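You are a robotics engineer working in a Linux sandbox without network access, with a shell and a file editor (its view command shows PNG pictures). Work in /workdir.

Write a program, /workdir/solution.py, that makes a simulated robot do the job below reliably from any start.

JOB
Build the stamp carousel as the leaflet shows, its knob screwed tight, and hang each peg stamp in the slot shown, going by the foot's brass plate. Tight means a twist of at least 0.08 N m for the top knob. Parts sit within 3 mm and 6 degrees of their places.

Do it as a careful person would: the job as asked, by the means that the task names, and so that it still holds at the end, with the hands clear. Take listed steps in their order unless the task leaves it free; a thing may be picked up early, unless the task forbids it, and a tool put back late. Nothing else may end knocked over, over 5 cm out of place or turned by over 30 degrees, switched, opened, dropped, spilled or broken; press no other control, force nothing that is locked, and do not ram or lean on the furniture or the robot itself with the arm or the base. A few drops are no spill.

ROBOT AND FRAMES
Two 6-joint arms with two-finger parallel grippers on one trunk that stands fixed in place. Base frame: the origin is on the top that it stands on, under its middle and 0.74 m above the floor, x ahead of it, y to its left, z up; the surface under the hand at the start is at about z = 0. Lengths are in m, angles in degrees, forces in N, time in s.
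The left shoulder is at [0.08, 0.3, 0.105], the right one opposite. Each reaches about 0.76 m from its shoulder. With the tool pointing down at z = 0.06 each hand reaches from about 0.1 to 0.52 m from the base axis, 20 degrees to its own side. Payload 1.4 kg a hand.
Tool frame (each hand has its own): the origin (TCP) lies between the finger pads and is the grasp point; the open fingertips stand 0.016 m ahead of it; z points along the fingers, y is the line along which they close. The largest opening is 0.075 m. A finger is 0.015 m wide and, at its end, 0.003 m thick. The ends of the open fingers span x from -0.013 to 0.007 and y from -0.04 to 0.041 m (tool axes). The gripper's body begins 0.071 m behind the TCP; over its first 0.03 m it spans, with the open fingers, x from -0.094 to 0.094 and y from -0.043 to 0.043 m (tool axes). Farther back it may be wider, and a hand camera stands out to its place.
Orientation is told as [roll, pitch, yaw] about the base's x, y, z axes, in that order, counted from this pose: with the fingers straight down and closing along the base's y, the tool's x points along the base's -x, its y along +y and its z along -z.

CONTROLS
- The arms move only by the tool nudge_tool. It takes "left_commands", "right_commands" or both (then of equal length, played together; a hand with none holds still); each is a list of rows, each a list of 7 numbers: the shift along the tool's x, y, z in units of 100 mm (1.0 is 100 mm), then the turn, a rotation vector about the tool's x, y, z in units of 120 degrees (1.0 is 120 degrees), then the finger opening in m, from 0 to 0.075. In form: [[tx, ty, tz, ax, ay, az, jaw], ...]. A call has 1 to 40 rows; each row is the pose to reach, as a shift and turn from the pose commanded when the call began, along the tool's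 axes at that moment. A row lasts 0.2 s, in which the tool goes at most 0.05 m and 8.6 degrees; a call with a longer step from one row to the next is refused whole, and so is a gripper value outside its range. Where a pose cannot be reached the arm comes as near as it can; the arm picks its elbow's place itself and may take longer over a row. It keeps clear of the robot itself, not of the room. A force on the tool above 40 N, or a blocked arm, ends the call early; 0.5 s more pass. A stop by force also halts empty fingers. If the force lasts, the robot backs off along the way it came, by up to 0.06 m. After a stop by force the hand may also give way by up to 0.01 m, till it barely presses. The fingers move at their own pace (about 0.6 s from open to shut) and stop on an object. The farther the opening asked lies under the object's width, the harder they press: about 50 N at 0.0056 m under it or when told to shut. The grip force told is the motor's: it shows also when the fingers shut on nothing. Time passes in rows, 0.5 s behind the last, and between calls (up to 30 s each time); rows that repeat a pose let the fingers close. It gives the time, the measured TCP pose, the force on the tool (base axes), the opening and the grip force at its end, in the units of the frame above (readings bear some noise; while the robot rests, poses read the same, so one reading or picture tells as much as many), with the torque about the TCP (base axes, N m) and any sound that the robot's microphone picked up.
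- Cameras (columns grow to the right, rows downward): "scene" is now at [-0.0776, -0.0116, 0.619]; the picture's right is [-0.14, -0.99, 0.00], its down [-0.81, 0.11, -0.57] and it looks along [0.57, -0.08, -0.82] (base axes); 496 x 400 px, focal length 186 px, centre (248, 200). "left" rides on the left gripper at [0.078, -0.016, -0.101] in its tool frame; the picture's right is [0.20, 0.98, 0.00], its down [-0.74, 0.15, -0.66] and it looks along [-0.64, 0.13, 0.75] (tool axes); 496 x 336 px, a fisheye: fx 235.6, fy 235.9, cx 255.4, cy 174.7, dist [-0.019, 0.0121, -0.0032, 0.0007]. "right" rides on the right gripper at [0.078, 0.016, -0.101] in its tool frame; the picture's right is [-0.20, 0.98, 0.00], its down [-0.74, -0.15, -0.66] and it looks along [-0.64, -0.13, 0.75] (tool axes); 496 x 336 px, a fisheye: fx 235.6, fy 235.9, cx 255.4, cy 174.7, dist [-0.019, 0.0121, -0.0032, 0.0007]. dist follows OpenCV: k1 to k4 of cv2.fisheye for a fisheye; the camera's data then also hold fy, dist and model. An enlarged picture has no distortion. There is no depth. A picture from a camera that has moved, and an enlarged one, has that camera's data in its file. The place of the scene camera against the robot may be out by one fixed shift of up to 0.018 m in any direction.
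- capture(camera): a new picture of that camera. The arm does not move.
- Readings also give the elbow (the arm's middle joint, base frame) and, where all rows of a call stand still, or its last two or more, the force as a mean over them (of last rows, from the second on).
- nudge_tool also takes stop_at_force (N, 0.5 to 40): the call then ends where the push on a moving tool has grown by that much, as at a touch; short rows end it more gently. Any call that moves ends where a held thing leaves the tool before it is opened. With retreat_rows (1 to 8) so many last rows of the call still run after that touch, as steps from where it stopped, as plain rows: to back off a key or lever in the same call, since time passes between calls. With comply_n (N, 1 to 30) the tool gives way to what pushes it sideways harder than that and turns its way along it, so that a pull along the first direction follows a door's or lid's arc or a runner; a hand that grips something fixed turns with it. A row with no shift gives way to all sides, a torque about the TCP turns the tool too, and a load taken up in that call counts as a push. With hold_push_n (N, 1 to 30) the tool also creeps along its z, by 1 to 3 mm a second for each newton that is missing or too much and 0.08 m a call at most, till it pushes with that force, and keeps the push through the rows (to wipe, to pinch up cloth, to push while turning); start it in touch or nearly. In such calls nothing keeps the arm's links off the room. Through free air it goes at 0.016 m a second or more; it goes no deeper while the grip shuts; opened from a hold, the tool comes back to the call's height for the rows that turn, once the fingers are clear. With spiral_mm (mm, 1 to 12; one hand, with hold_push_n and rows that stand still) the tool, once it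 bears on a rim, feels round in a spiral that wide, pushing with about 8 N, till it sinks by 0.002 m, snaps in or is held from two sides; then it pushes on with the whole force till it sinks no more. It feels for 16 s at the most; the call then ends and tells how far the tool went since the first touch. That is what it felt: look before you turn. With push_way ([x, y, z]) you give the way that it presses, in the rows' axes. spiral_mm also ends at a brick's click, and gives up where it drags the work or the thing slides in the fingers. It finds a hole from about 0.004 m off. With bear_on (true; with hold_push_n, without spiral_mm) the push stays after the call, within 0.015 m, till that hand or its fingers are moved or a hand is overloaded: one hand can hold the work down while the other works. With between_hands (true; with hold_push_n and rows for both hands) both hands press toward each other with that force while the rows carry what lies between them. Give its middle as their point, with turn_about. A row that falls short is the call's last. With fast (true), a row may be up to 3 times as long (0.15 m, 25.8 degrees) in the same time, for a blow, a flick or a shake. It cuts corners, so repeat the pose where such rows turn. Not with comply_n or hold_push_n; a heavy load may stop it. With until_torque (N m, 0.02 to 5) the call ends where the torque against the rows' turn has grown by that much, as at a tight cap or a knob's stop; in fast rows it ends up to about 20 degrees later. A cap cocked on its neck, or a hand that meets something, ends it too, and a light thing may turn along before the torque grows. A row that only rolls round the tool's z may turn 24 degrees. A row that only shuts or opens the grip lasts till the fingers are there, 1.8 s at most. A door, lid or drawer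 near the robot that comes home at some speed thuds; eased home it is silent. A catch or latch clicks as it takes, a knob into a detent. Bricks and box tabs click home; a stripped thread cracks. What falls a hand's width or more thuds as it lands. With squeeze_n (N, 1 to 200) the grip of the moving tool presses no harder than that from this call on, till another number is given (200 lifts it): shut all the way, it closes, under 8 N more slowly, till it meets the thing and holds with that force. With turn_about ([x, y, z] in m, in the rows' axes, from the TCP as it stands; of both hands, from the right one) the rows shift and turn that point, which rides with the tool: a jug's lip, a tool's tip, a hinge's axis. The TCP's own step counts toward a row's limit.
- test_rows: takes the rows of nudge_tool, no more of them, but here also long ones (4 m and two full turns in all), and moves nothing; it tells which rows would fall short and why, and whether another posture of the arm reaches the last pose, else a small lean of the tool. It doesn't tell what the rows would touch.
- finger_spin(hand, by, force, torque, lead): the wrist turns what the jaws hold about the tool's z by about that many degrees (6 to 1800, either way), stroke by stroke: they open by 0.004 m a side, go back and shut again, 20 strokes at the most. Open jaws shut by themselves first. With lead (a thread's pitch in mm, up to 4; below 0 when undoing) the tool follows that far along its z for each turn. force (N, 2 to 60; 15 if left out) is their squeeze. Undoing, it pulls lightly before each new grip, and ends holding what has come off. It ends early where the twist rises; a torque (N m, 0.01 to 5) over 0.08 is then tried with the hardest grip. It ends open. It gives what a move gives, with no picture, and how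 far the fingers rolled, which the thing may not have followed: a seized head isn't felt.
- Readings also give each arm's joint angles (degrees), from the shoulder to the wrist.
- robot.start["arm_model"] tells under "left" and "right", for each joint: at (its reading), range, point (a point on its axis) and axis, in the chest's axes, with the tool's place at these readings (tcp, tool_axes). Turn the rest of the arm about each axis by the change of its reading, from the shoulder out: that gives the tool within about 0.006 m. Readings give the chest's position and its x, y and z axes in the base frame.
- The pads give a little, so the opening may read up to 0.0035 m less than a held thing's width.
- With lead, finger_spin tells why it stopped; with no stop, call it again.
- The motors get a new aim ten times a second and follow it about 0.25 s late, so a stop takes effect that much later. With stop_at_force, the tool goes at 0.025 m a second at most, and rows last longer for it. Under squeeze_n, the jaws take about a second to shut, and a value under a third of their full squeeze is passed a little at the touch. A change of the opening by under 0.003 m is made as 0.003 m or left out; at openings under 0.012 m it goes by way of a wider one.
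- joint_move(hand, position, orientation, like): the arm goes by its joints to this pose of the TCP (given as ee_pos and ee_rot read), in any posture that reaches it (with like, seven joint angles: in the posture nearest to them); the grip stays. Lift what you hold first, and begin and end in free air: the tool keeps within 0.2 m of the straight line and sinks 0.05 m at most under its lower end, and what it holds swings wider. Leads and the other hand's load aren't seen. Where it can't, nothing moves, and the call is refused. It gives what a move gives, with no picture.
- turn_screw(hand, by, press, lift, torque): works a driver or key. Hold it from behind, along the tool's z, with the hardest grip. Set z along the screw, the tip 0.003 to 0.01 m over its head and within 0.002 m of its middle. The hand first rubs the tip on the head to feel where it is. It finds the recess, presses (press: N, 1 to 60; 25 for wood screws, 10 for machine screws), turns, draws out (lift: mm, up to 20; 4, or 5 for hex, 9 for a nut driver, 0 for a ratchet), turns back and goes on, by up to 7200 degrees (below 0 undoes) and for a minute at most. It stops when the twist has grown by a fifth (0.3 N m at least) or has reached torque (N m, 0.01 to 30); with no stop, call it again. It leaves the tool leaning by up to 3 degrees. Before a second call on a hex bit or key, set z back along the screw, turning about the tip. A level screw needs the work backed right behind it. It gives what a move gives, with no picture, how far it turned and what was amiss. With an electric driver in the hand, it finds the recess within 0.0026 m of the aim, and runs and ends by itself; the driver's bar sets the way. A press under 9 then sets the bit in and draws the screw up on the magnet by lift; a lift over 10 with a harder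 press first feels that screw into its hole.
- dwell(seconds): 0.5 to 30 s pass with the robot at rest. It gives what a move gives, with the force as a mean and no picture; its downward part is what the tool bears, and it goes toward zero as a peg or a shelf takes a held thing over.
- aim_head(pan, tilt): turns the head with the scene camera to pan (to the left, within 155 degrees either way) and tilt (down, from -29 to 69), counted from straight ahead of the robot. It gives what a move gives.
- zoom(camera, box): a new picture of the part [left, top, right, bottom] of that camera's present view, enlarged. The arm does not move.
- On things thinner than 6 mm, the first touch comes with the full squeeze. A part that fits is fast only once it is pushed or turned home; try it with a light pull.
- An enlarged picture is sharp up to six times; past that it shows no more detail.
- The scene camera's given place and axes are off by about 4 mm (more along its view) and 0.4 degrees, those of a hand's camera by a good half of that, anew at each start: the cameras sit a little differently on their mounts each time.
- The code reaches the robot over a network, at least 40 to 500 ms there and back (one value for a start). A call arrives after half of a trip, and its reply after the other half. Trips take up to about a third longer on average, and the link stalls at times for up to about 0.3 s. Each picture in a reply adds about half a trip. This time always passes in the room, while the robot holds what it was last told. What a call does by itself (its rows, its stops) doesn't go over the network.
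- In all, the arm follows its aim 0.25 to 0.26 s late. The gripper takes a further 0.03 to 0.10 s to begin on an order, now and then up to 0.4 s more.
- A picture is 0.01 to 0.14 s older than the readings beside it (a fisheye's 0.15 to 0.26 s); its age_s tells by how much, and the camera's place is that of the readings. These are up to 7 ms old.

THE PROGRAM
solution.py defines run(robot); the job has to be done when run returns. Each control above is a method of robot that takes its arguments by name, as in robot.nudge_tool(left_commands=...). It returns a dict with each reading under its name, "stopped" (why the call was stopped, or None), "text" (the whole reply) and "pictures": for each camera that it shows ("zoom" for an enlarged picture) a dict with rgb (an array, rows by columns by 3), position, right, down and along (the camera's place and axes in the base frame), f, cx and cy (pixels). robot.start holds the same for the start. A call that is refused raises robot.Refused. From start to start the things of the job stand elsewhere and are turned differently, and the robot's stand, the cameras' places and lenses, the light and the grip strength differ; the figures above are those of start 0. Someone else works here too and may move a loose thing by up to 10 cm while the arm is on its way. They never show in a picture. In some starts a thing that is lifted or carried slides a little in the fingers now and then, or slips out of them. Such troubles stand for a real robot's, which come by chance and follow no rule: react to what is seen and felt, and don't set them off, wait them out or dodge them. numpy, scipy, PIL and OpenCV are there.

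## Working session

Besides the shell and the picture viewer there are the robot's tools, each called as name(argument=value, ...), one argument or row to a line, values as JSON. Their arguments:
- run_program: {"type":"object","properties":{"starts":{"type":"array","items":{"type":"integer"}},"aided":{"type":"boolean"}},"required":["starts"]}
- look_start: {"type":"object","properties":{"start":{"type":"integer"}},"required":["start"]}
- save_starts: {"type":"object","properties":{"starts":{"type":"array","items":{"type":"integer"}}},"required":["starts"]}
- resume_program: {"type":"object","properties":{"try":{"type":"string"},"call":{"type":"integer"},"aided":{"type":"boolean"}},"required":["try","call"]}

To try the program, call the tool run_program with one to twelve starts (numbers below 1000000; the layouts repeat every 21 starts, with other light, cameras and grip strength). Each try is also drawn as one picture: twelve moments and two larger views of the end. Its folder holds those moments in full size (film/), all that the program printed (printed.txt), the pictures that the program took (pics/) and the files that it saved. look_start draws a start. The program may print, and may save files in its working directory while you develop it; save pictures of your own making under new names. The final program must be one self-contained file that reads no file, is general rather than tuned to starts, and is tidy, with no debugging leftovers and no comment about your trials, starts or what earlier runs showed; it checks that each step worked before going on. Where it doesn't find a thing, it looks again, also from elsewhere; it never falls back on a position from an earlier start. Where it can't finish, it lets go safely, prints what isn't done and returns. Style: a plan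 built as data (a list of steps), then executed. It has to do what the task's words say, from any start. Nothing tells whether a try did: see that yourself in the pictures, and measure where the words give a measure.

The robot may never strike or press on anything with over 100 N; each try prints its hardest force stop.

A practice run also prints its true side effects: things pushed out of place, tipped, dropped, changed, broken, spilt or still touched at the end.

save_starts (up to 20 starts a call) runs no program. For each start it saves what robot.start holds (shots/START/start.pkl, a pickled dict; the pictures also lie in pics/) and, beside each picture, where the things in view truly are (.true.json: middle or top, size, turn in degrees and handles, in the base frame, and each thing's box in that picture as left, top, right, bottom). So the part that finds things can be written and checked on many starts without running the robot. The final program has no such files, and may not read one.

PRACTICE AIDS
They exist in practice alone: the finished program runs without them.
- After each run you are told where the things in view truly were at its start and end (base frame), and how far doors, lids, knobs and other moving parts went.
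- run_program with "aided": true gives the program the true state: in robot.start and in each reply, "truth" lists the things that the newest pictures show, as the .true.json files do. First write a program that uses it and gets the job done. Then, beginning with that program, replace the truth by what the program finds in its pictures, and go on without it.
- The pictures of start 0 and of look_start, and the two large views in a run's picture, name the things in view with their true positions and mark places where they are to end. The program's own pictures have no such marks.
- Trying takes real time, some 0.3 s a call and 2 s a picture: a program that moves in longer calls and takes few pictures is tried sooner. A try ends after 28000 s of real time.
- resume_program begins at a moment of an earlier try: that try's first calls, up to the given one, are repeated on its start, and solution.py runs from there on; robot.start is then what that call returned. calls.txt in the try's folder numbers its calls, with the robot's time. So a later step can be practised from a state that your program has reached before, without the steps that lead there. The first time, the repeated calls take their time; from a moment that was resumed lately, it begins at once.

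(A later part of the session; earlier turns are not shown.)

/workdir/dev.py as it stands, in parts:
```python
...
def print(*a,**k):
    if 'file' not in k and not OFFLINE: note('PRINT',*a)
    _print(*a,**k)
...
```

```bash
cd /workdir && for f in runs/0{24,25,28,30,36}_start*/dev.txt; do echo "$f: $(awk '/===== knob/{f=1} f&&/held knob/{print}' $f | sed -E 's/.*held knob ([0-9.]+\/[0-9]+) .*onfoot=\[([^]]*)\].*/(\2)/' | tr -s ' ' | tr '\n' ' ' | cut -c1-200)"; done
```

```text
runs/024_start3/dev.txt: ( 0.4 -0. 160.8) ( 0.6 -1.1 160.2) ( -0.1 -1.1 150.6) ( -0.3 -0.3 144.6) 
runs/024_start4/dev.txt: ( 2.3 -0.3 161.7) ( 2.4 -1.4 160.9) ( 0.1 0.3 150.4) ( 1.1 -1.7 142. ) 
runs/024_start5/dev.txt: ( 0.1 -0.5 161.5) ( 0. -1.2 160.9) ( -0.2 0.5 150.1) ( 0.3 -1. 143.1) 
runs/024_start6/dev.txt: ( -0.4 0.1 159.4) ( -0.1 -1.1 158.6) ( 0.3 0.2 148.7) ( -0.4 -0.1 144.4) 
runs/024_start7/dev.txt: ( 0.5 3.4 160.9) ( 0.2 3.6 160.7) ( -1.7 -1.9 150. ) ( -0. -0.4 144.6) 
runs/024_start8/dev.txt: ( 3. -0.2 162.2) ( 3.2 -1.5 161.1) ( 0.5 0.3 151.1) ( 0.2 -2.3 141.7) 
runs/025_start10/dev.txt: ( 36.6 289.4 60.3) ( 36.9 289.2 60.5) ( 0.8 0.5 162. ) ( 0.9 0.2 161.8) ( -1.2 0.9 149.6) ( 0.1 -1.5 142. ) 
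runs/025_start11/dev.txt: ( 24.7 303.1 62.3) ( 25.1 303.2 62.5) 
runs/025_start12/dev.txt: ( 2.4 1.1 161.9) ( 2.9 -0.4 160.9) ( -0.1 0.2 150.2) ( -0.8 -0.9 144.7) 
runs/025_start13/dev.txt: ( 24.9 -226.2 62.5) ( 25.6 -226.3 62.7) ( 2.6 0.2 160.8) ( 1.9 0.1 160.2) ( -0.5 -2.3 149. ) ( -0.3 0.6 144.6) 
runs/025_start14/dev.txt: ( -1.9 1.6 159.5) ( -1.7 1.1 159.1) ( -0.5 -0.1 149.6) ( 0.4 -1.7 142. ) 
runs/025_start15/dev.txt: ( 1.4 -0.8 160.2) ( 1.3 -1.6 159.6) ( -1.5 0.5 150.7) ( -0.4 -2.1 142.1) 
runs/025_start16/dev.txt: ( 0. 1.1 159.1) ( -0.4 1.2 158.7) ( -0.4 -0.9 149.4) ( -0.8 -0.4 142.3) 
runs/025_start17/dev.txt: 
runs/025_start18/dev.txt: ( 1.6 0.7 161.8) ( 1.2 0.7 161.4) ( 0.2 0.3 150. ) ( -2.1 -0.3 141.8) 
runs/025_start19/dev.txt: (214.2 -7.8 60. ) (214.5 -8.3 60.3) 
runs/025_start21/dev.txt: ( 1. 0.8 160.9) ( 0.9 0.7 160.6) ( -0.6 0.5 149.9) ( -1.1 -0.3 142. ) 
runs/025_start9/dev.txt: ( 21.3 -264.3 62.3) ( 21.7 -264.1 61.8) ( 0.2 0.9 161.7) ( 0.2 0.9 161.5) ( -0.9 -1.8 149.9) ( -1.4 0.1 142.8) 
runs/028_start11/dev.txt: ( 25.7 303.2 62.3) ( 25.9 303.2 62.4) 
runs/028_start13/dev.txt: ( 25.1 -227.3 61.6) ( 25.6 -227.5 61.8) ( 0.6 0.4 162.2) ( 0.1 0.4 161.7) ( -0.7 -2.4 149.1) ( -1.4 -0.1 141.8) ( -0.2 2.1 141.6) 
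runs/028_start17/dev.txt: ( 0.5 1.7 160.3) ( -0.3 1.5 159.8) ( -0.9 -0.5 150.5) ( -1.9 -0.5 142.8) ( -0.3 2.4 141.7) 
runs/028_start19/dev.txt: ( -0.1 -0.8 159. ) ( -0.4 -1. 158.7) ( 0.1 -0.5 149.8) ( -1.4 -0.5 141.9) ( -0.6 1.4 141.6) 
runs/028_start22/dev.txt: ( -81.7 -254.3 62.1) ( -81.6 -254.1 62.1) ( 1.7 0.2 158.8) ( 1. 0.3 158.2) ( -1.8 -1.3 149.3) ( -1.2 -0.2 142. ) ( 1.3 2.9 141.3) 
runs/028_start23/dev.txt: (130.1 153.4 59.7) (130.1 153.3 59.6) ( -0.8 1.2 163.9) ( -0.6 1.3 163.9) ( 0.2 -1.1 150.4) ( -1.1 -0.4 141.9) ( 0.9 2.2 141.2) 
runs/028_start30/dev.txt: ( 26.9 -253.6 60.7) ( 27.1 -253.6 60.4) ( 2.8 1.6 163.2) ( 2.9 1.6 163.1) ( 0.4 -1.6 150.1) ( -1. -0.1 141.9) ( 0.6 2.1 141.3) 
runs/028_start32/dev.txt: ( 0.6 1.7 160.3) ( -0.2 1.5 159.8) ( -0.4 -0.3 148.6) ( -0.5 0.4 144.6) ( 0.2 1.5 141.7) 
runs/028_start33/dev.txt: 
runs/028_start34/dev.txt: ( 31. -217.1 61.9) ( 31.3 -217.3 62.1) ( 2. 1.7 160.9) ( 1.9 1.5 160.6) ( -1.3 -1.5 149.1) ( -1.2 -0.4 143.3) ( 0.9 0.9 142. ) 
runs/028_start38/dev.txt: ( 0.4 0.3 159.1) ( -0.8 0.4 158.4) ( -0.9 -0.1 149.9) ( -0.7 0.5 144.5) ( 0.3 1.4 141.5) 
runs/028_start40/dev.txt: (215.5 0.6 59.6) (215.8 0.1 59.8) ( -2.1 2. 164. ) ( -2.2 1.9 163.8) ( 0.6 -0.3 150.5) ( 0.9 0.5 144.7) ( -0.3 1.2 141.7) 
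runs/030_start24/dev.txt: 
runs/030_start25/dev.txt: 
runs/030_start26/dev.txt: ( 0.9 -1.3 160.6) ( 1. -1.9 160.2) ( -0.6 -0.1 150. ) ( 0. -0.8 142. ) ( -1.1 0.5 141.8) 
runs/030_start27/dev.txt: ( -0.6 0.1 159.3) ( -0.3 -1.1 158.4) ( 0.5 0.2 151.2) ( -0.2 -0.2 144.4) ( -1.4 -0.5 141.8) 
runs/030_start28/dev.txt: ( 1.2 3. 160.8) ( 0.7 3.1 160.5) ( -0.5 -1.6 149.6) ( -1.3 -0.1 142.2) ( 1. 2.7 141.6) 
runs/030_start29/dev.txt: 
runs/030_start31/dev.txt: ( 24.9 296.6 62.1) ( 25.2 296.6 62.3) ( -1.7 1.4 159.7) ( -1.7 0.3 158.6) ( -0.5 -0.4 150. ) ( 0.4 -1. 143.1) ( -0.4 0.3 142.1) 
runs/030_start35/dev.txt: ( -0.5 0.4 159.6) ( -0.2 -0.1 159.3) ( -0.3 -1.4 150. ) ( 0.5 -1.3 142. ) ( -1.5 0. 141.6) 
runs/030_start36/dev.txt: ( 1.1 -0.2 159.5) ( 0.8 -1.1 158.9) ( -1.4 0.5 149.9) ( -0.4 -1.8 142.1) ( -1.8 0.7 141.6) 
runs/030_start37/dev.txt: ( 0.3 3.9 161.3) ( -0.5 3.9 160.7) ( -1.8 -1.2 150.3) ( -0.4 -0.4 142. ) ( 0.6 1.6 141.6) 
runs/030_start39/dev.txt: ( 0.5 1.9 160.1) ( -0. 1.9 159.8) ( -2.2 -1.2 151.4) ( -2.1 -0.6 141.6) ( 0.8 2. 141.6) 
runs/030_start42/dev.txt: ( -0.2 0.7 161.8) ( -0.6 0.5 161.3) ( -1. -0.9 150.4) ( -1. -0.3 143.2) ( 0.2 0.9 141.8) 
runs/036_start43/dev.txt: ( -84.3 -254.9 62.1) ( -84.2 -254.6 62.3) ( 0.7 -0.5 161.1) ( -0.4 -0.3 160.4) ( -1.2 -0.4 149.7) ( -1.4 0. 142.1) ( 1.4 3.3 141.2) ( 14. 3.8 151.7) ( 13.6 3.8 150.9) ( 0.1 1.9 148.5) ( -2.2 -0.9 143.
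runs/036_start44/dev.txt: (122.1 156.8 61. ) (122.1 156.8 61. ) ( 1.4 -1.2 166.2) ( 1.3 -1. 166.4) ( 0.7 -0.9 150.4) ( -1.7 -0.5 141.7) ( 1.2 2.6 141.3) 
runs/036_start45/dev.txt: ( 0.4 2.4 158.7) ( 0.5 1.7 158.3) ( 1.2 -0.1 149.3) ( -0.7 -1.5 144.2) ( -1.5 0.3 141.7) 
runs/036_start46/dev.txt: ( 2.7 -0.9 161.4) ( 2.8 -1.5 160.9) ( 0. 0.1 150.5) ( 0.8 -1.6 141.9) ( -1.2 0.5 141.7) 
runs/036_start47/dev.txt: ( 0.9 -2.7 160.8) ( 0.9 -3.5 160. ) ( -0.9 0.8 149.2) ( -0.1 -1.6 141.9) ( -1.3 0.4 141.7) 
runs/036_start48/dev.txt: ( -0.5 -0.1 159.8) ( -0.2 -1.1 159.1) ( -0.1 -0.3 151.3) ( 0.3 -2.3 141.8) ( -1.7 -0.7 141.8) 
runs/036_start49/dev.txt: ( 1.8 1.5 160.9) ( 1.3 1.6 160.6) ( 0.3 -2.1 149.9) ( -0.8 -0.3 142. ) ( 1.7 2.4 141.5) 
runs/036_start50/dev.txt: (204.2 -49. 58. ) (204.2 -48.8 57.7) ( 0.7 1.6 163.7) ( 0.5 1.5 163.3) ( 1.2 -0.8 149.7) ( -0.3 -0.7 142.2) ( 0.8 0.8 141.8) 
runs/036_start51/dev.txt: ( 23.4 -265.2 60.6) ( 23.6 -265.1 60.3) ( -0.7 0.9 162.5) ( -0.9 0.8 162.3) ( -1.1 -1.2 149.7) ( 0.8 0.4 144.5) ( 1. -1.1 144.7) ( 0.5 0.3 141.8) 
runs/036_start52/dev.txt: ( 26. 301. 65.2) ( 26.3 300.9 65.5) ( 0.3 2.5 159.4) ( 0.4 2. 159.2) ( -1.4 0.6 149.1) ( 0.7 -0.6 143.2) ( -0.7 0.8 141.7) 
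runs/036_start53/dev.txt: ( 26.6 300.1 62.7) ( 27.1 300. 62.9) ( -0.5 0.4 162.2) ( -0.5 -0.5 161.4) ( -0.6 1.3 149.7) ( -0.2 -1.4 143.2) ( -0.7 0.2 142.2) 
runs/036_start54/dev.txt: ( 0.8 -2.5 159.3) ( 1.2 -3.6 158.4) ( -1. -0.8 150.1) ( 0.5 0.4 144.7) ( -1.3 0. 141.8) 
```

```bash
cd /workdir && cat src/b_shapes.py | sed -n 1,128p | cut -c1-200
```

```text
# ---------------------------------------------------------------- shapes of the parts (given in mm)

class Piece:
    """One simple solid of a part: convex ('hull'), a flat cut-out ('plate') or a flat patch ('mark').

    A piece `facing` down shows only from below. Above its `crown` it is a glossy dome, whose outline is hard to see.
    Its true outline strays from the given one by its `roughness`.
    """

    def __init__(self, kind, material, points, thickness=0.0, facing=1, crown=np.inf, roughness=0.16):
        self.kind, self.material, self.facing, self.crown, self.roughness = kind, material, facing, crown * MM, roughness * MM
        self.points = np.array(points, float) * MM
        self.thickness = thickness * MM
        low, high = self.points.min(0), self.points.max(0)
        self.centre = (low + high) / 2
        self.radius = norm(high - low) / 2
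        self.half_height = (high[2] - low[2]) / 2


def circle(radius, z, count=48):
    a = np.arange(count) * 2 * np.pi / count
    return np.c_[radius * np.cos(a), radius * np.sin(a), np.full(count, z)]


def square(side, z):
    return np.array([[x * side / 2, y * side / 2, z] for x, y in ((1, 1), (-1, 1), (-1, -1), (1, -1))])


def turned(material, profile, count=48, **traits):
    return Piece('hull', material, np.vstack([circle(r, z, count) for r, z in profile]), **traits)


def slotted_disc(radius, slots, first, width, inner, mouth, z):
    points = []
    half, edge = width / 2, width / 2 + mouth
    rim = np.sqrt(radius ** 2 - edge ** 2)
    slot = np.array([[rim, -edge, z], [rim - mouth, -half, z], [inner, -half, z],
                     [inner, half, z], [rim - mouth, half, z], [rim, edge, z]])
    side = np.arcsin(edge / radius)
    for k in range(slots):
        a = first + k * 2 * np.pi / slots
        points += list(slot @ rot_z(a).T)
        for b in np.linspace(a + side, a + 2 * np.pi / slots - side, 72 // slots)[1:-1]:
            points.append(radius * level(b) + z * UP)
    return points


def foot_shape(d):
    return [turned('foot', [(d['R'], d['z0']), (d['R'], d['h'] - d['c']), (d['R'] - d['c2'], d['h'])], 96),
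            Piece('mark', 'brass', [[d['x1'], d['w'], d['h']], [d['x0'], d['w'], d['h']], [d['x0'], -d['w'], d['h']], [d['x1'], -d['w'], d['h']]]),
            Piece('hull', 'steel', np.vstack([square(d['s'], d['h']), square(d['s'], d['z1']), square(d['s2'], d['z2'])])),
            turned('steel', [(d['r'], d['z2']), (d['r'], d['z3'] - 1), (d['r'] - 1, d['z3'])], 24)]


def ring_shape(material, d):
    return [turned(material, [(d['r'] - d['c'], 0), (d['r'], d['c']), (d['r'], d['h'] - d['c']), (d['r'] - d['c'], d['h'])]),
            Piece('mark', 'hole', circle(d['b'], d['h'])), Piece('mark', 'hole', circle(d['b'], 0), facing=-1)]


def wheel_shape(slots, first, d):
    return [Piece('plate', 'wood', slotted_disc(d['R'], slots, first, d['w'], d['i'], d['m'], d['t']), d['t']),
            turned('hub', [(d['r'], d['t']), (d['r'], d['h'] - 0.5), (d['r'] - 0.5, d['h'])]),
            Piece('mark', 'hole', square(d['s'], d['h'])), Piece('mark', 'hole', square(d['s'], 0), facing=-1)]


def stamp_shape(colour, d):
    return [turned('wood', [(d['R'], d['z0']), (d['R'], d['z1']), (d['R'] * 0.6, d['z2'])]),
            turned('wood', [(d['n'], d['z2']), (d['n'], d['z3'])], 24),
            turned(colour, [(d['r'] - 0.7, d['z3']), (d['r'], d['z3'] + 0.9), (d['r'], d['z4']),
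                            (0.83 * d['r'], d['z5'] - 1.8), (0.45 * d['r'], d['z5'])], crown=d['z4'] + 2),
            turned('rubber', [(d['R'] - 0.9, 0), (d['R'] - 0.9, d['z0'])], facing=-1)]


def knob_shape(d):
    return [turned('black', [(d['b'], 0), (d['b'], d['z0'])]),
            turned('black', [(d['b'], d['z0']), (d['r'], d['z1']), (d['r'], d['z2']), (d['t'], d['h'])], roughness=0.45),
            Piece('mark', 'hole', circle(d['hole'], 0, 24), facing=-1)]


DIM = dict(
    foot=dict(R=56, h=12, z0=1.5, c=2.0, c2=3.0, x0=29.8, x1=46.2, w=19.3, s=8, z1=131.7, s2=5, z2=135.2, r=2.86, z3=146),
    collar=dict(r=13, h=8, c=0.6, b=6.7), sleeve=dict(r=10.3, h=36, c=0.5, b=6.65),
    lwheel=dict(R=83, w=9.6, i=61.4, m=3.4, t=4, r=11.8, h=18, s=8.6),
    swheel=dict(R=54.5, w=9.6, i=32.9, m=3.4, t=4, r=11.8, h=18, s=8.6),
    lstamp=dict(R=13.88, z0=2.1, z1=13.6, z2=15.5, n=4, z3=33.2, r=9.93, z4=46.5, z5=52.2),
    sstamp=dict(R=10, z0=1.8, z1=9.3, z2=11.2, n=4, z3=27.55, r=8.47, z4=40.6, z5=46.4),
    knob=dict(b=8.7, z0=6.1, r=12.9, z1=8, z2=20.8, t=10, h=24, hole=3.8))
LARGE = ('red', 'orange', 'yellow', 'green', 'teal', 'blue', 'purple', 'pink')
SMALL = ('white', 'black', 'grey', 'brown')
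PART_NAMES = ('foot', 'lwheel', 'swheel') + LARGE + ('brown', 'black', 'grey', 'white', 'collar1', 'collar2', 'sleeve1', 'sleeve2', 'knob')
# Number of slots, angle of the first from the square's side, and the radius at which a stamp hangs.
SLOTS = dict(lwheel=(8, np.pi / 8, 66 * MM), swheel=(4, 0.0, 37.6 * MM))


def shape_of(name, D=DIM):
    if name == 'foot': return foot_shape(D['foot'])
    if name.startswith('collar'): return ring_shape('brass', D['collar'])
    if name.startswith('sleeve'): return ring_shape('black', D['sleeve'])
    if name == 'lwheel': return wheel_shape(8, np.pi / 8, D['lwheel'])
    if name == 'swheel': return wheel_shape(4, 0, D['swheel'])
    if name == 'knob': return knob_shape(D['knob'])
    return stamp_shape(name, D['lstamp' if name in LARGE else 'sstamp'])


def box(x, y, z):
    return Piece('hull', 'robot', [[a, b, c] for a in x for b in y for c in z])


# A finger in the tool's frame: (z, x of its back edge, thickness), and its silhouette in the hand's own camera.
FINGER_SECTIONS = ((16, -7, 2.8), (-12, -31, 7.6), (-36, -55, 17.5), (-54, -94, 27), (-70, -94, 28))
FINGER_RIM = ((5.9, 22.9, -49.6), (5.9, 14.6, -29.6), (5.9, 7.3, -11.6), (5.9, 5.9, -3.6), (5.9, 4.1, 6.4), (5.9, 2.7, 14.4),
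              (3.6, 1.5, 18.2), (-2.4, 0, 15.7), (-9.8, 0.7, 13.4), (-16, 0.7, 6.4), (-24.7, 0.7, -5.6), (-33.9, 0.7, -19.6))


def finger_shape(side):
    rings = [[[x, side * y, z] for x in (back, 7) for y in (0, thick)] for z, back, thick in FINGER_SECTIONS]
    return [Piece('hull', 'robot', a + b) for a, b in zip(rings, rings[1:])]


def rim_shape(side):
    return [Piece('rim', 'finger', np.array(FINGER_RIM) * [1, side, 1])]


def palm_shape(side):
    """The gripper's body, its motor and its camera."""
    return [box((-94, 7), (-43, 43), (-92, -62)), box((-96, -14), (-30, 30), (-200, -92)),
            box((-14, 74), (min(0, -16 * side) - 5, max(0, -16 * side) + 5), (-128, -112)),
            box((72, 104), (-18 * side - 15, -18 * side + 15), (-128, -96))]
```

```bash
cd /workdir && cat > t80.py <<'E'
import re,glob,sys,numpy as np
rows=[]
for f in sorted(glob.glob('runs/0[23][0-9]_start*/dev.txt')):
    if f.split('/')[1][:3] not in ('024','025','028','030','036'): continue
    part=None
    for l in open(f):
        if l.startswith('====='): part=l.split()[1]
        m=re.match(r'(\d+) move (\w+) (\d+) .*miss=\[([^]]*)\] w=([\d.-]+) F=\[([^]]*)\]',l)
        if m:
            F=[float(v) for v in m[6].split(',')]; miss=[float(v) for v in m[4].split()]
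            rows.append((F[2],f.split('/')[1],int(m[1]),part,float(m[5]),miss[:3]))
rows.sort(key=lambda r:r[0])
print(len(rows), np.percentile([r[0] for r in rows],[0.1,0.5,1,50,99]))
n=0
for r in rows:
    if r[1]!='036_start43':
        print(r); n+=1
        if n>25: break
E
python3 t80.py; cat src/f_arm.py | sed -n 1,141p | cut -c1-200
```

```text
20612 [-10.8778  -1.9     -1.7      0.       4.3   ]
(-6.9, '036_start44', 614, 'knob', 25.2, [-0.5, -0.7, 1.6])
(-6.1, '036_start44', 554, 'knob', 25.0, [-0.8, -0.5, 0.8])
(-4.0, '025_start21', 506, 'knob', 24.9, [-0.0, -0.3, -0.5])
(-3.9, '025_start21', 501, 'knob', 24.6, [-0.5, -0.1, 0.2])
(-3.3, '024_start3', 540, 'knob', 24.9, [0.2, -1.0, 0.1])
(-3.2, '025_start21', 493, 'knob', 24.6, [-0.5, -1.1, 0.4])
(-3.2, '036_start45', 506, 'knob', 24.6, [0.1, 0.7, 0.2])
(-3.2, '036_start51', 537, 'knob', 25.2, [0.2, 0.3, 0.3])
(-2.9, '025_start21', 540, 'knob', 24.6, [-0.5, -0.8, 0.5])
(-2.8, '036_start45', 580, 'knob', 24.9, [-0.1, 0.3, 0.1])
(-2.7, '030_start42', 543, 'knob', 25.0, [-0.3, 0.0, -0.6])
(-2.6, '030_start35', 502, 'knob', 24.9, [0.2, 0.2, 0.1])
(-2.5, '030_start42', 552, 'knob', 24.5, [-0.8, -0.2, 0.3])
(-2.5, '036_start48', 368, 'brown', 15.9, [0.0, -1.5, -0.6])
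(-2.5, '036_start53', 510, 'knob', 24.7, [-0.3, 0.1, 0.3])
(-2.4, '025_start14', 512, 'knob', 41.3, [0.4, 0.0, -0.3])
(-2.4, '030_start36', 97, 'lwheel', 23.1, [1.4, -0.1, 1.4])
(-2.4, '036_start50', 344, 'swheel', 22.9, [-0.0, 0.3, 0.5])
(-2.3, '025_start9', 120, 'lwheel', 22.8, [-0.5, -0.2, -0.5])
(-2.3, '028_start40', 524, 'knob', 41.4, [0.6, 0.5, -0.7])
(-2.3, '030_start25', 296, 'sleeve2', 0.0, [-175.5, 54.3, 9.4])
(-2.3, '030_start28', 109, 'lwheel', 22.8, [-0.1, 0.2, 0.2])
(-2.3, '030_start42', 530, 'knob', 24.8, [-0.2, -1.2, 0.5])
(-2.2, '025_start12', 444, 'collar2', 34.7, [-0.9, 0.5, -1.4])
(-2.2, '025_start12', 553, 'knob', 41.6, [0.7, 0.0, 0.5])
(-2.2, '025_start17', 99, 'lwheel', 0.0, [-105.5, 209.2, 8.1])
# ---------------------------------------------------------------- the arms

DOWN = np.diag([-1.0, 1.0, -1.0])
WRIST_TO_TOOL = np.array([[0, 0, 1.0], [0, 1, 0], [-1, 0, 0]])
JOINT_LOW, JOINT_HIGH = vec(-148, -88, 2, -88, 2, -118) * DEG, vec(173, 118, 175, 88, 178, 118) * DEG
UPPER_ARM, FOREARM, WRIST, TOOL = 0.264, vec(0.245, 0, 0.06), 0.074, vec(0.1664, 0, -0.044)
BACKLASH = 0.08 * DEG
PLAY = vec(0.55 * MM, 0.55 * MM, 0.55 * MM, 0.16 * DEG, 0.16 * DEG, 0.16 * DEG)
OPEN = 0.075


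def tool_axes(yaw, tilt):
    """Fingers pointing down, leaning by `tilt` toward `yaw`, and closing level."""
    return rot_z(yaw) @ rot_y(-tilt) @ DOWN


def joint_margin(q):
    return -np.pi if q is None else float(min((q - JOINT_LOW).min(), (JOINT_HIGH - q).min()))


def spare_reach(q):
    """How much farther the arm could stretch."""
    return (UPPER_ARM + norm(FOREARM)) * (1 - np.cos((q[2] - np.arctan2(FOREARM[2], FOREARM[0])) / 2))


def carried(parent, rest, x=None, at=None):
    """Pose and slopes of a thing that sits at `rest` on a parent (pose, slopes), off by the unknowns x[at]."""
    pose = parent[0] @ (rest if at is None else rest.nudged(x[at]))
    slopes = parent[1].copy()
    slopes[:3] -= skew(pose.p - parent[0].p) @ slopes[3:]
    if at is not None:
        slopes[:3, at.start:at.start + 3] += parent[0].R
        slopes[3:, at.start + 3:at.stop] += parent[0].R
    return pose, slopes


class Arm:
    """An arm's kinematics, its last readings, and how its true pose differs from them."""

    def __init__(self, name, belief, start):
        self.name, self.belief = name, belief
        self.side = 1 if name == 'left' else -1
        self.shoulder = vec(0.06, 0.3 * self.side, 0.105)
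        belief.reset(name, [5 * MM, 5 * MM, 3 * MM] + list(vec(0.6, 0.8, 0.8, 1.8, 1.5, 3.0) * DEG))
        belief.reset(name + ' play', PLAY)
        belief.reset(name + ' eye', [2.2 * MM] * 3 + [0.25 * DEG] * 3)
        self.lag, self.base_angle = 0.0, 0.0
        self.read(start)
        self.command, self.droop, self.jaw = self.reading, np.zeros(6), OPEN
        self.target, self.way_back, self.mishaps, self.held_width = None, [], [], 0.0
        self.mount = self.reading.inverse() @ View(start['pictures'][name]).stated
        self.shapes = dict(palm=palm_shape(self.side), finger={s: finger_shape(s) for s in (1, -1)}, rim={s: rim_shape(s) for s in (1, -1)})

    def chain(self, q):
        """The tool's pose, and a point and the axis of each joint."""
        s = -self.side
        R = rot_z(s * q[0])
        points, axes = [self.shoulder, self.shoulder + 0.02 * R[:, 0]], [s * UP] + [R[:, 1]] * 3
        for angle, link in ((q[1], UPPER_ARM * UP), (q[2] - np.pi / 2, FOREARM), (q[3], vec(WRIST, 0, 0))):
            R = R @ rot_y(angle)
            points.append(points[-1] + R @ link)
        axes.append(-s * R[:, 2])
        R = R @ rot_z(-s * (q[4] - np.pi / 2))
        axes.append(s * R[:, 0])
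        R = R @ rot_x(s * q[5])
        return Pose(points[-1] + R @ TOOL, R @ WRIST_TO_TOOL), np.array(points + points[-1:]), np.array(axes)

    def solve(self, pose):
        """The joint angles of a tool pose, or None where it is too far."""
        s = -self.side
        M = pose.R @ WRIST_TO_TOOL.T
        wrist = pose.p - M @ TOOL - self.shoulder
        heading = azimuth(wrist)
        M = rot_z(-heading) @ M
        pitch = np.arctan2(-M[2, 0], M[0, 0])
        r, z = np.hypot(wrist[0], wrist[1]) - 0.02 - WRIST * np.cos(pitch), wrist[2] + WRIST * np.sin(pitch)
        a, b, d = UPPER_ARM, norm(FOREARM), np.hypot(r, z)
        if not 0.03 < d < a + b - 0.002:
            return None
        lean = np.arctan2(r, z) - np.arccos((a * a + d * d - b * b) / (2 * a * d))
        elbow = np.pi - np.arccos((a * a + b * b - d * d) / (2 * a * b)) + np.arctan2(FOREARM[2], FOREARM[0])
        return vec(s * heading, lean, elbow, pitch - lean - elbow + np.pi / 2,
                   np.pi / 2 - s * np.arcsin(np.clip(M[1, 0], -1, 1)), s * np.arctan2(-M[1, 2], M[1, 1]))

    def read(self, reply):
        R = Rotation.from_euler('xyz', reply[self.name + '_ee_rot'], degrees=True).as_matrix() @ DOWN
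        self.reading = Pose(reply[self.name + '_ee_pos'], R)
        self.joints = self.solve(self.reading)
        if self.joints is None:
            self.joints = np.delete(reply[self.name + '_joint angles'], 2) * DEG
        self.opening, self.force = reply[self.name + '_grip_width'], norm(reply[self.name + '_wrist_force'])
        self.pass_through(self.joints)

    def pass_through(self, q):
        """Follows the base joint's backlash."""
        if abs(q[0] - self.base_angle) > BACKLASH:
            self.lag = float(np.clip(self.lag - (q[0] - self.base_angle), -BACKLASH, BACKLASH))
            self.base_angle = q[0]

    def errors(self, x):
        own = x[self.belief.at[self.name]]
        return own[:3], own[3:] + vec(self.lag, 0, 0, 0, 0, 0), x[self.belief.at[self.name + ' play']]

    def tool(self, x):
        """The tool's true pose and its slopes."""
        shift, offsets, play = self.errors(x)
        pose, points, axes = self.chain(self.joints + offsets)
        slopes, first = np.zeros((6, len(x))), self.belief.at[self.name].start
        slopes[:3, first:first + 3] = np.eye(3)
        slopes[:, first + 3:first + 9] = np.c_[np.cross(axes, pose.p - points), axes].T
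        slopes[:, self.belief.at[self.name + ' play']] = np.eye(6)
        return pose.shifted(shift).nudged(play), slopes

    @property
    def pose(self):
        return self.tool(self.belief.x)[0]

    @property
    def aim(self):
        """The reading at which the arm should come to rest under its present command."""
        return self.command.nudged(self.droop)

    def joints_for(self, pose):
        """The joint readings at which the tool truly has this pose, or None."""
        shift, offsets, play = self.errors(self.belief.x)
        q = self.solve(pose.nudged(-play).shifted(-shift))
        return None if q is None else q - offsets

    def pose_at(self, q):
        shift, offsets, play = self.errors(self.belief.x)
        return self.chain(q + offsets)[0].shifted(shift).nudged(play)

    def bodies(self, tool, own_camera):
        """The hand as a camera sees it."""
        bodies = {f'{self.name} palm': (self.shapes['palm'][:1 if own_camera else None], *tool)}
        for s in (1, -1):
            finger = carried(tool, Pose([0, s * self.opening / 2, 0]))
            bodies[f'{self.name} finger {s}'] = (self.shapes['finger'][s], *finger)
            if own_camera:
                bodies[f'rim {s}'] = (self.shapes['rim'][s], *finger)
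        return bodies
```

```bash
cd /workdir && for s in 47 52; do echo "--- $s"; n=$(grep -n "sticks on the spindle" runs/036_start$s/dev.txt | head -1 | cut -d: -f1); sed -n "$((n-14)),$((n+22))p" runs/036_start$s/dev.txt | cut -c1-230; done
```

```text
--- 47
77 move left 12 t=126.8 at=[327.5  24.4 199.3] miss=[-0.3  0.5  2.  -0.5 -0.1 -0.2] w=19.9 F=[0.9, -0.4, 0.7] T=[0.0, 0.01, -0.03]  
78 see left full n=215 low= dtool=[-0.5  0.  -0.9  0.2  0.  -0.1] held sleeve2 1.00/24 off=[-0.1 -0.4 -0.2  0.3  1.4 -0.3] onfoot=[  1.3   0.2 159.5] lean=[-1.3  1.4]
79 see left zoom n=323 low= dtool=[-0.  -0.1  0.1  0.   0.   0. ] held sleeve2 1.00/57 off=[-0.8 -0.2  0.2  0.1 -0.5 -0.1] onfoot=[  0.6   0.8 159.7] lean=[0.2 0.2]
80 move left 3 t=128.6 at=[327.7  24.3 189.5] miss=[-0.1  1.1  0.5  0.   0.1 -0.1] w=19.9 F=[0.4, -0.1, 0.5] T=[0.01, 0.01, 0.05]  
81 see left zoom n=328 low= dtool=[-0.2  0.2 -0.1  0.1  0.  -0. ] held sleeve2 0.92/75 off=[-0.9 -0.1  0.9  0.1  0.4 -0.2] onfoot=[ -0.3   1.1 150. ] lean=[-0.6  0.6]
82 move left 3 t=130.1 at=[327.2  25.2 190. ] miss=[-0.4  0.7  0.3 -0.1 -0.1 -0.1] w=19.9 F=[0.9, -1.6, 0.8] T=[0.07, 0.0, 0.01]  
83 move left 3 t=131.2 at=[326.9  25.5 190.3] miss=[-0.1  0.4 -0.1 -0.1 -0.1 -0.1] w=19.9 F=[-0.3, -0.4, 0.2] T=[0.0, 0.0, -0.01]  
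84 move left 6 t=133.1 at=[326.5  27.9 178.1] miss=[ 0.4 -2.   0.2 -0.2 -0.2 -0.2] w=19.9 F=[0.3, -1.3, -0.2] T=[-0.02, 0.05, 0.02]  
85 see left zoom n=339 low= dtool=[-0.   0.3 -0.3  0.1  0.   0. ] held sleeve2 0.98/82 off=[-1.1 -0.2  0.9  0.3  0.3 -0.3] onfoot=[  0.1  -2.3 138.6] lean=[-0.3  0.1]
86 move left 3 t=134.5 at=[326.7  27.5 178. ] miss=[-0.2 -1.7  0.2  0.3  0.1  0.1] w=19.9 F=[0.6, 0.3, 1.0] T=[-0.01, 0.0, 0.01]  
87 move left 3 t=135.7 at=[326.7  27.1 178.3] miss=[-0.  -1.1 -0.1  0.2 -0.1  0.1] w=19.9 F=[-0.5, 1.0, -0.7] T=[-0.04, 0.02, 0.0]  
88 move left 3 t=136.9 at=[327.1  26.3 179. ] miss=[-0.3 -0.4 -0.8  0.3  0.1  0.1] w=19.9 F=[-0.3, 1.5, -0.9] T=[-0.01, -0.03, 0.02]  
89 move left 6 t=138.7 at=[326.8  26.1 162.9] miss=[-0.1 -0.1  0.3  0.1 -0.1  0.1] w=19.9 F=[1.5, 0.4, -0.1] T=[0.0, -0.02, 0.04]  
90 move left 14 t=142.1 at=[327.6  25.3  77.5] miss=[-0.8  0.6 -3.7  0.3  0.3  0. ] w=19.9 F=[0.4, -1.6, 0.6] T=[0.01, 0.06, 0.0]  
PRINT the lower sleeve: sleeve2 sticks on the spindle
91 move left 18 t=146.3 at=[326.1  25.  200. ] miss=[ 0.7  0.8  1.4 -0.   0.2  0.3] w=19.9 F=[-0.1, 0.7, -1.4] T=[-0.02, 0.0, -0.05]  
92 move left 13 t=149.6 at=[333.2  28.6 202.6] miss=[ 0.  -0.1 -1.5 -0.5 -0.2 -0.4] w=19.9 F=[1.5, 0.3, 1.3] T=[0.01, 0.01, 0.03]  
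93 see left full n=200 low= dtool=[ 0.2  0.5 -0.1  0.3 -0.   0.2] held sleeve2 0.99/24 off=[-1.  -0.2  0.8  0.3  0.4 -0.3] onfoot=[ -0.2  -1.1 163.3] lean=[-0.1  0.9]
94 see left zoom n=393 low= dtool=[-0.1 -0.1  0.1  0.  -0.  -0. ] held sleeve2 1.00/50 off=[-0.8 -0.1  0.3  0.2  0.3 -0.2] onfoot=[ -0.3  -1.3 163.7] lean=[0.  0.9]
95 move left 4 t=151.6 at=[332.5  30.  188.9] miss=[ 0.7 -1.9  0.8 -0.4 -0.3 -0.2] w=19.9 F=[1.3, 0.8, 0.5] T=[-0.02, 0.02, -0.01]  
96 see left zoom n=388 low= dtool=[ 0.  -0.4 -0.3  0.   0.  -0. ] held sleeve2 0.99/83 off=[-1.  -0.1  0.8  0.2  0.2 -0.3] onfoot=[  0.9  -1.3 149.5] lean=[-0.3  0.3]
97 move left 3 t=153.2 at=[333.3  28.9 189.9] miss=[ 0.1 -0.3  0.2 -0.  -0.1  0.1] w=19.9 F=[-0.7, 0.3, -1.3] T=[-0.01, 0.0, 0.0]  
98 move left 5 t=154.8 at=[333.7  27.7 177. ] miss=[-0.4  0.9  1.1  0.  -0.1  0.2] w=19.9 F=[0.1, 0.6, -0.1] T=[-0.01, -0.01, -0.03]  
99 see left zoom n=386 low= dtool=[ 0.3  0.4 -0.2  0.1 -0.   0.1] held sleeve2 1.00/83 off=[-0.9 -0.1  0.9  0.2  0.2 -0.3] onfoot=[ -0.6   0.4 137.5] lean=[-0.   0.1]
100 move left 3 t=156.3 at=[334.   27.5 177.6] miss=[-0.7  1.   0.8  0.   0.1  0.1] w=19.9 F=[-0.4, 0.1, -0.7] T=[-0.03, -0.01, 0.0]  
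101 move left 3 t=157.5 at=[334.1  28.  178.6] miss=[-0.6  0.6 -0.3  0.1  0.1  0.1] w=19.9 F=[0.8, -0.6, 0.3] T=[0.02, 0.02, 0.03]  
102 move left 3 t=158.7 at=[333.5  28.7 179. ] miss=[ 0.4  0.3 -0.7 -0.  -0.  -0.3] w=19.9 F=[0.2, -0.4, -0.3] T=[0.01, 0.03, 0.0]  
103 move left 6 t=160.5 at=[333.2  28.4 164. ] miss=[ 0.1  0.1 -0.6  0.1  0.1  0.1] w=19.9 F=[0.6, 0.6, -1.1] T=[0.03, -0.03, 0.01]  
104 move left 14 t=163.9 at=[333.6  27.6  76.1] miss=[-0.4  0.8 -2.8  0.4  0.2  0.2] w=19.9 F=[-0.1, -1.4, 0.5] T=[0.0, -0.01, -0.02]  
105 move left 3 t=165.1 at=[333.4  27.5  75.6] miss=[-0.   0.5 -1.7  0.2  0.1  0.1] w=29.9 F=[-0.1, 0.1, 0.6] T=[-0.01, 0.01, -0.01]  
106 move left 15 t=168.7 at=[332.6  28.7 175.8] miss=[ 0.8 -1.2 -0.2  0.   0.2 -0. ] w=29.9 F=[-0.5, 0.7, -1.0] T=[-0.01, 0.0, 0.03]  
107 see left full n=225 low= dtool=[ 0.4  0.4 -0.1  0.2 -0.   0.2]
108 see left zoom n=367 low= dtool=[-0.  -0.  -0.2 -0.   0.  -0. ]
DONE the lower sleeve off [0.1 0.3 0.3] [-0.3  0.1  0. ] wheel  calls 40 real 51 cpu 2
CHECKPOINT 109 the lower sleeve
110 move left 17 t=174.5 at=[221.1 360.7 250. ] miss=[-1.4 -1.1  0.3 -0.1  0.   0.2] w=29.9 F=[0.1, 0.2, 0.4] T=[0.03, -0.01, 0.02]  
111 move right 14 t=177.9 at=[ 432.2 -189.    85.3] miss=[ 0.3 -0.6 -1.3 -0.3 -0.1 -0.1] w=75.0 F=[-0.1, -0.4, 0.6] T=[0.04, -0.01, -0.01]  
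--- 52
90 move left 19 t=193.2 at=[311.8  25.9 203.6] miss=[ 0.6 -0.8 -1.2 -0.1 -0.1 -0.4] w=19.8 F=[0.5, -0.2, 0.4] T=[0.0, -0.02, 0.0]  
91 see left full n=195 low= dtool=[-0.3 -0.  -0.9  0.2  0.1 -0.1] held sleeve2 0.99/23 off=[ 0.8 -0.4 -0.3  0.4  0.4 -0.2] onfoot=[  1.8  -1.4 162.3] lean=[-0.9  0.5]
92 see left zoom n=336 low= dtool=[ 0.  -0.2  0.2  0.1  0.   0. ] held sleeve2 0.98/61 off=[ 0.2 -0.2  0.   0.1 -0.6  0.1] onfoot=[  1.3  -0.7 162.4] lean=[-0.1 -0.1]
93 move left 3 t=196.5 at=[312.3  24.9 192.2] miss=[ 1.5  0.9 -0.6 -0.1 -0.2  0.1] w=19.8 F=[0.1, 0.2, -0.7] T=[-0.01, -0.01, -0.02]  
94 see left zoom n=299 low= dtool=[ 0.  -0.1 -0.1  0.   0.  -0. ] held sleeve2 1.00/84 off=[-0.3 -0.1  1.1  0.2  0.3  0.2] onfoot=[  0.2   0.9 150.8] lean=[-0.6  0.8]
95 move left 3 t=198.8 at=[311.   26.5 191.9] miss=[ 1.1  0.1  0.3 -0.2 -0.2  0.1] w=19.8 F=[0.1, -0.4, 0.0] T=[0.02, 0.01, 0.0]  
96 move left 3 t=200.4 at=[311.8  26.2 192.6] miss=[ 0.3  0.3 -0.4 -0.1 -0.1  0.1] w=19.8 F=[0.1, 0.8, -0.2] T=[-0.01, 0.03, -0.02]  
97 move left 6 t=202.5 at=[311.9  26.3 177.9] miss=[-0.9 -0.7  2.4  0.2  0.1 -0.1] w=19.8 F=[0.9, -0.7, 0.6] T=[0.02, 0.0, -0.01]  
98 see left zoom n=289 low= dtool=[ 0.3  0.2 -0.3  0.1  0.   0.1] held sleeve2 0.90/77 off=[-0.2 -0.   1.2  0.2  0.4  0.3] onfoot=[ -0.7  -0.1 136.3] lean=[0.1 0. ]
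99 move left 3 t=204.8 at=[312.3  25.5 179.8] miss=[-0.7  0.7  0.5  0.1  0.2  0. ] w=19.8 F=[-0.9, 0.6, -0.4] T=[-0.01, -0.04, 0.01]  
100 move left 3 t=206.3 at=[312.5  26.  180. ] miss=[-0.1  1.   0.3  0.1  0.2  0.1] w=19.8 F=[0.2, 0.2, 0.3] T=[0.01, -0.02, 0.04]  
101 move left 3 t=207.9 at=[311.7  25.  180.5] miss=[-0.8  0.6 -0.2  0.  -0.1 -0. ] w=19.8 F=[-1.0, -0.1, -0.1] T=[0.01, 0.03, 0.02]  
102 move left 6 t=210.0 at=[311.2  25.5 164.7] miss=[ 0.4  0.8  0.6 -0.1 -0.1  0.1] w=19.8 F=[1.1, -1.1, -0.2] T=[0.0, 0.03, 0.03]  
103 move left 13 t=213.5 at=[312.2  25.7  84.7] miss=[-0.6  0.6 -3.7  0.8  0.1  0.1] w=19.8 F=[-0.4, -1.6, 1.0] T=[0.0, 0.01, -0.01]  
PRINT the lower sleeve: sleeve2 sticks on the spindle
104 move left 18 t=218.1 at=[310.6  27.5 203.7] miss=[ 1.1 -1.3 -0.4  0.2  0.   0. ] w=19.8 F=[0.2, 0.3, -1.5] T=[-0.02, -0.01, -0.02]  
105 move left 12 t=221.4 at=[310.7  22.1 203. ] miss=[-1.5  0.1  0.2 -0.3 -0.1 -0. ] w=19.8 F=[0.4, 0.1, -0.5] T=[0.0, -0.03, -0.01]  
106 see left full n=213 low= dtool=[-0.2 -0.2 -0.7  0.2  0.1 -0.2] held sleeve2 1.00/23 off=[-0.2 -0.   1.1  0.2  0.4  0.2] onfoot=[ -1.1   0.2 161.2] lean=[-0.1  0.5]
107 see left zoom n=185 low= dtool=[-0.1 -0.2  0.   0.  -0.   0. ] held sleeve2 1.00/59 off=[-0.2 -0.1  0.9  0.3 -0.   0.3] onfoot=[ -0.9   0.3 161.4] lean=[0.3 0.3]
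108 move left 3 t=224.5 at=[310.1  22.3 192.2] miss=[-0.3 -0.1 -0.1 -0.3  0.1 -0.1] w=19.8 F=[0.2, -0.6, 0.1] T=[0.02, 0.0, -0.03]  
109 see left zoom n=165 low= dtool=[-0.1 -0.  -0.1  0.  -0.   0. ] held sleeve2 1.00/85 off=[-0.3 -0.1  0.9  0.4  0.1  0.3] onfoot=[ -0.5  -0.3 151.1] lean=[0.1 0.3]
110 move left 6 t=227.3 at=[309.9  22.8 179.4] miss=[-0.3 -0.5  0.6 -0.3  0.1 -0.2] w=19.8 F=[0.4, -0.4, 0.9] T=[-0.01, -0.02, 0.0]  
111 see left zoom n=187 low= dtool=[-0.1  0.1 -0.1  0.  -0.  -0. ] held sleeve2 1.00/85 off=[-0.2 -0.1  0.9  0.4  0.2  0.4] onfoot=[ -0.4  -1.  138.3] lean=[0.1 0.4]
112 move left 3 t=229.7 at=[309.6  23.3 179. ] miss=[-0.  -1.1  1.  -0.1  0.  -0.2] w=19.8 F=[0.1, -1.1, 1.1] T=[0.0, 0.0, 0.02]  
113 move left 3 t=231.4 at=[308.5  22.6 179.7] miss=[ 0.3 -1.2  0.4  0.2 -0.   0. ] w=19.8 F=[0.1, 0.3, -1.1] T=[0.0, 0.0, 0.03]  
114 move left 3 t=232.9 at=[309.6  21.4 181.2] miss=[ 0.   0.7 -1.2  0.4  0.   0.1] w=19.8 F=[-0.6, 0.6, -1.1] T=[0.0, 0.01, 0.0]  
115 move left 6 t=235.3 at=[309.1  22.  164.6] miss=[ 1.4  0.9  0.5  0.1 -0.2  0.3] w=19.8 F=[0.7, -0.7, 1.0] T=[0.03, 0.0, 0.02]  
116 move left 13 t=238.8 at=[309.1  21.6  81.5] miss=[ 0.6  0.6 -2.2  0.   0.  -0.1] w=19.8 F=[0.0, -0.5, 0.8] T=[0.02, 0.01, 0.0]  
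117 move left 3 t=240.5 at=[309.1  22.6  80.2] miss=[ 0.3 -0.7 -0.2 -0.1  0.  -0.1] w=29.8 F=[1.0, -0.8, 0.2] T=[0.01, 0.01, 0.01]  
118 move left 14 t=244.3 at=[308.3  22.9 174.7] miss=[ 0.1 -1.   0.1  0.1  0.1  0.1] w=29.8 F=[-0.8, 1.3, -0.5] T=[-0.05, -0.01, 0.02]  
119 see left full n=222 low= dtool=[ 0.8  1.  -0.4  0.2 -0.1  0.1]
120 see left zoom n=244 low=collar2:0.62/60 dtool=[ 0.2 -0.1  0.2  0.   0.1  0. ]
DONE the lower sleeve off [ 0.2  0.1 -0.1] [-0.2 -0.4  0. ] wheel  calls 38 real 71 cpu 2
CHECKPOINT 121 the lower sleeve
122 move left 16 t=251.6 at=[218.1 359.  248.4] miss=[ 1.   0.2  1.8 -0.3  0.1 -0.4] w=29.8 F=[-0.2, 0.5, -0.1] T=[0.0, -0.05, 0.03]  
123 move right 14 t=255.4 at=[ 420.7 -171.7   84.1] miss=[-1.3  0.1 -0.2 -0.1 -0.   0. ] w=74.7 F=[-1.1, 0.3, 0.2] T=[0.0, 0.0, -0.01]  
124 see right full n=139 low= dtool=[-0.2  1.   1.1 -0.  -0.   0. ]
```

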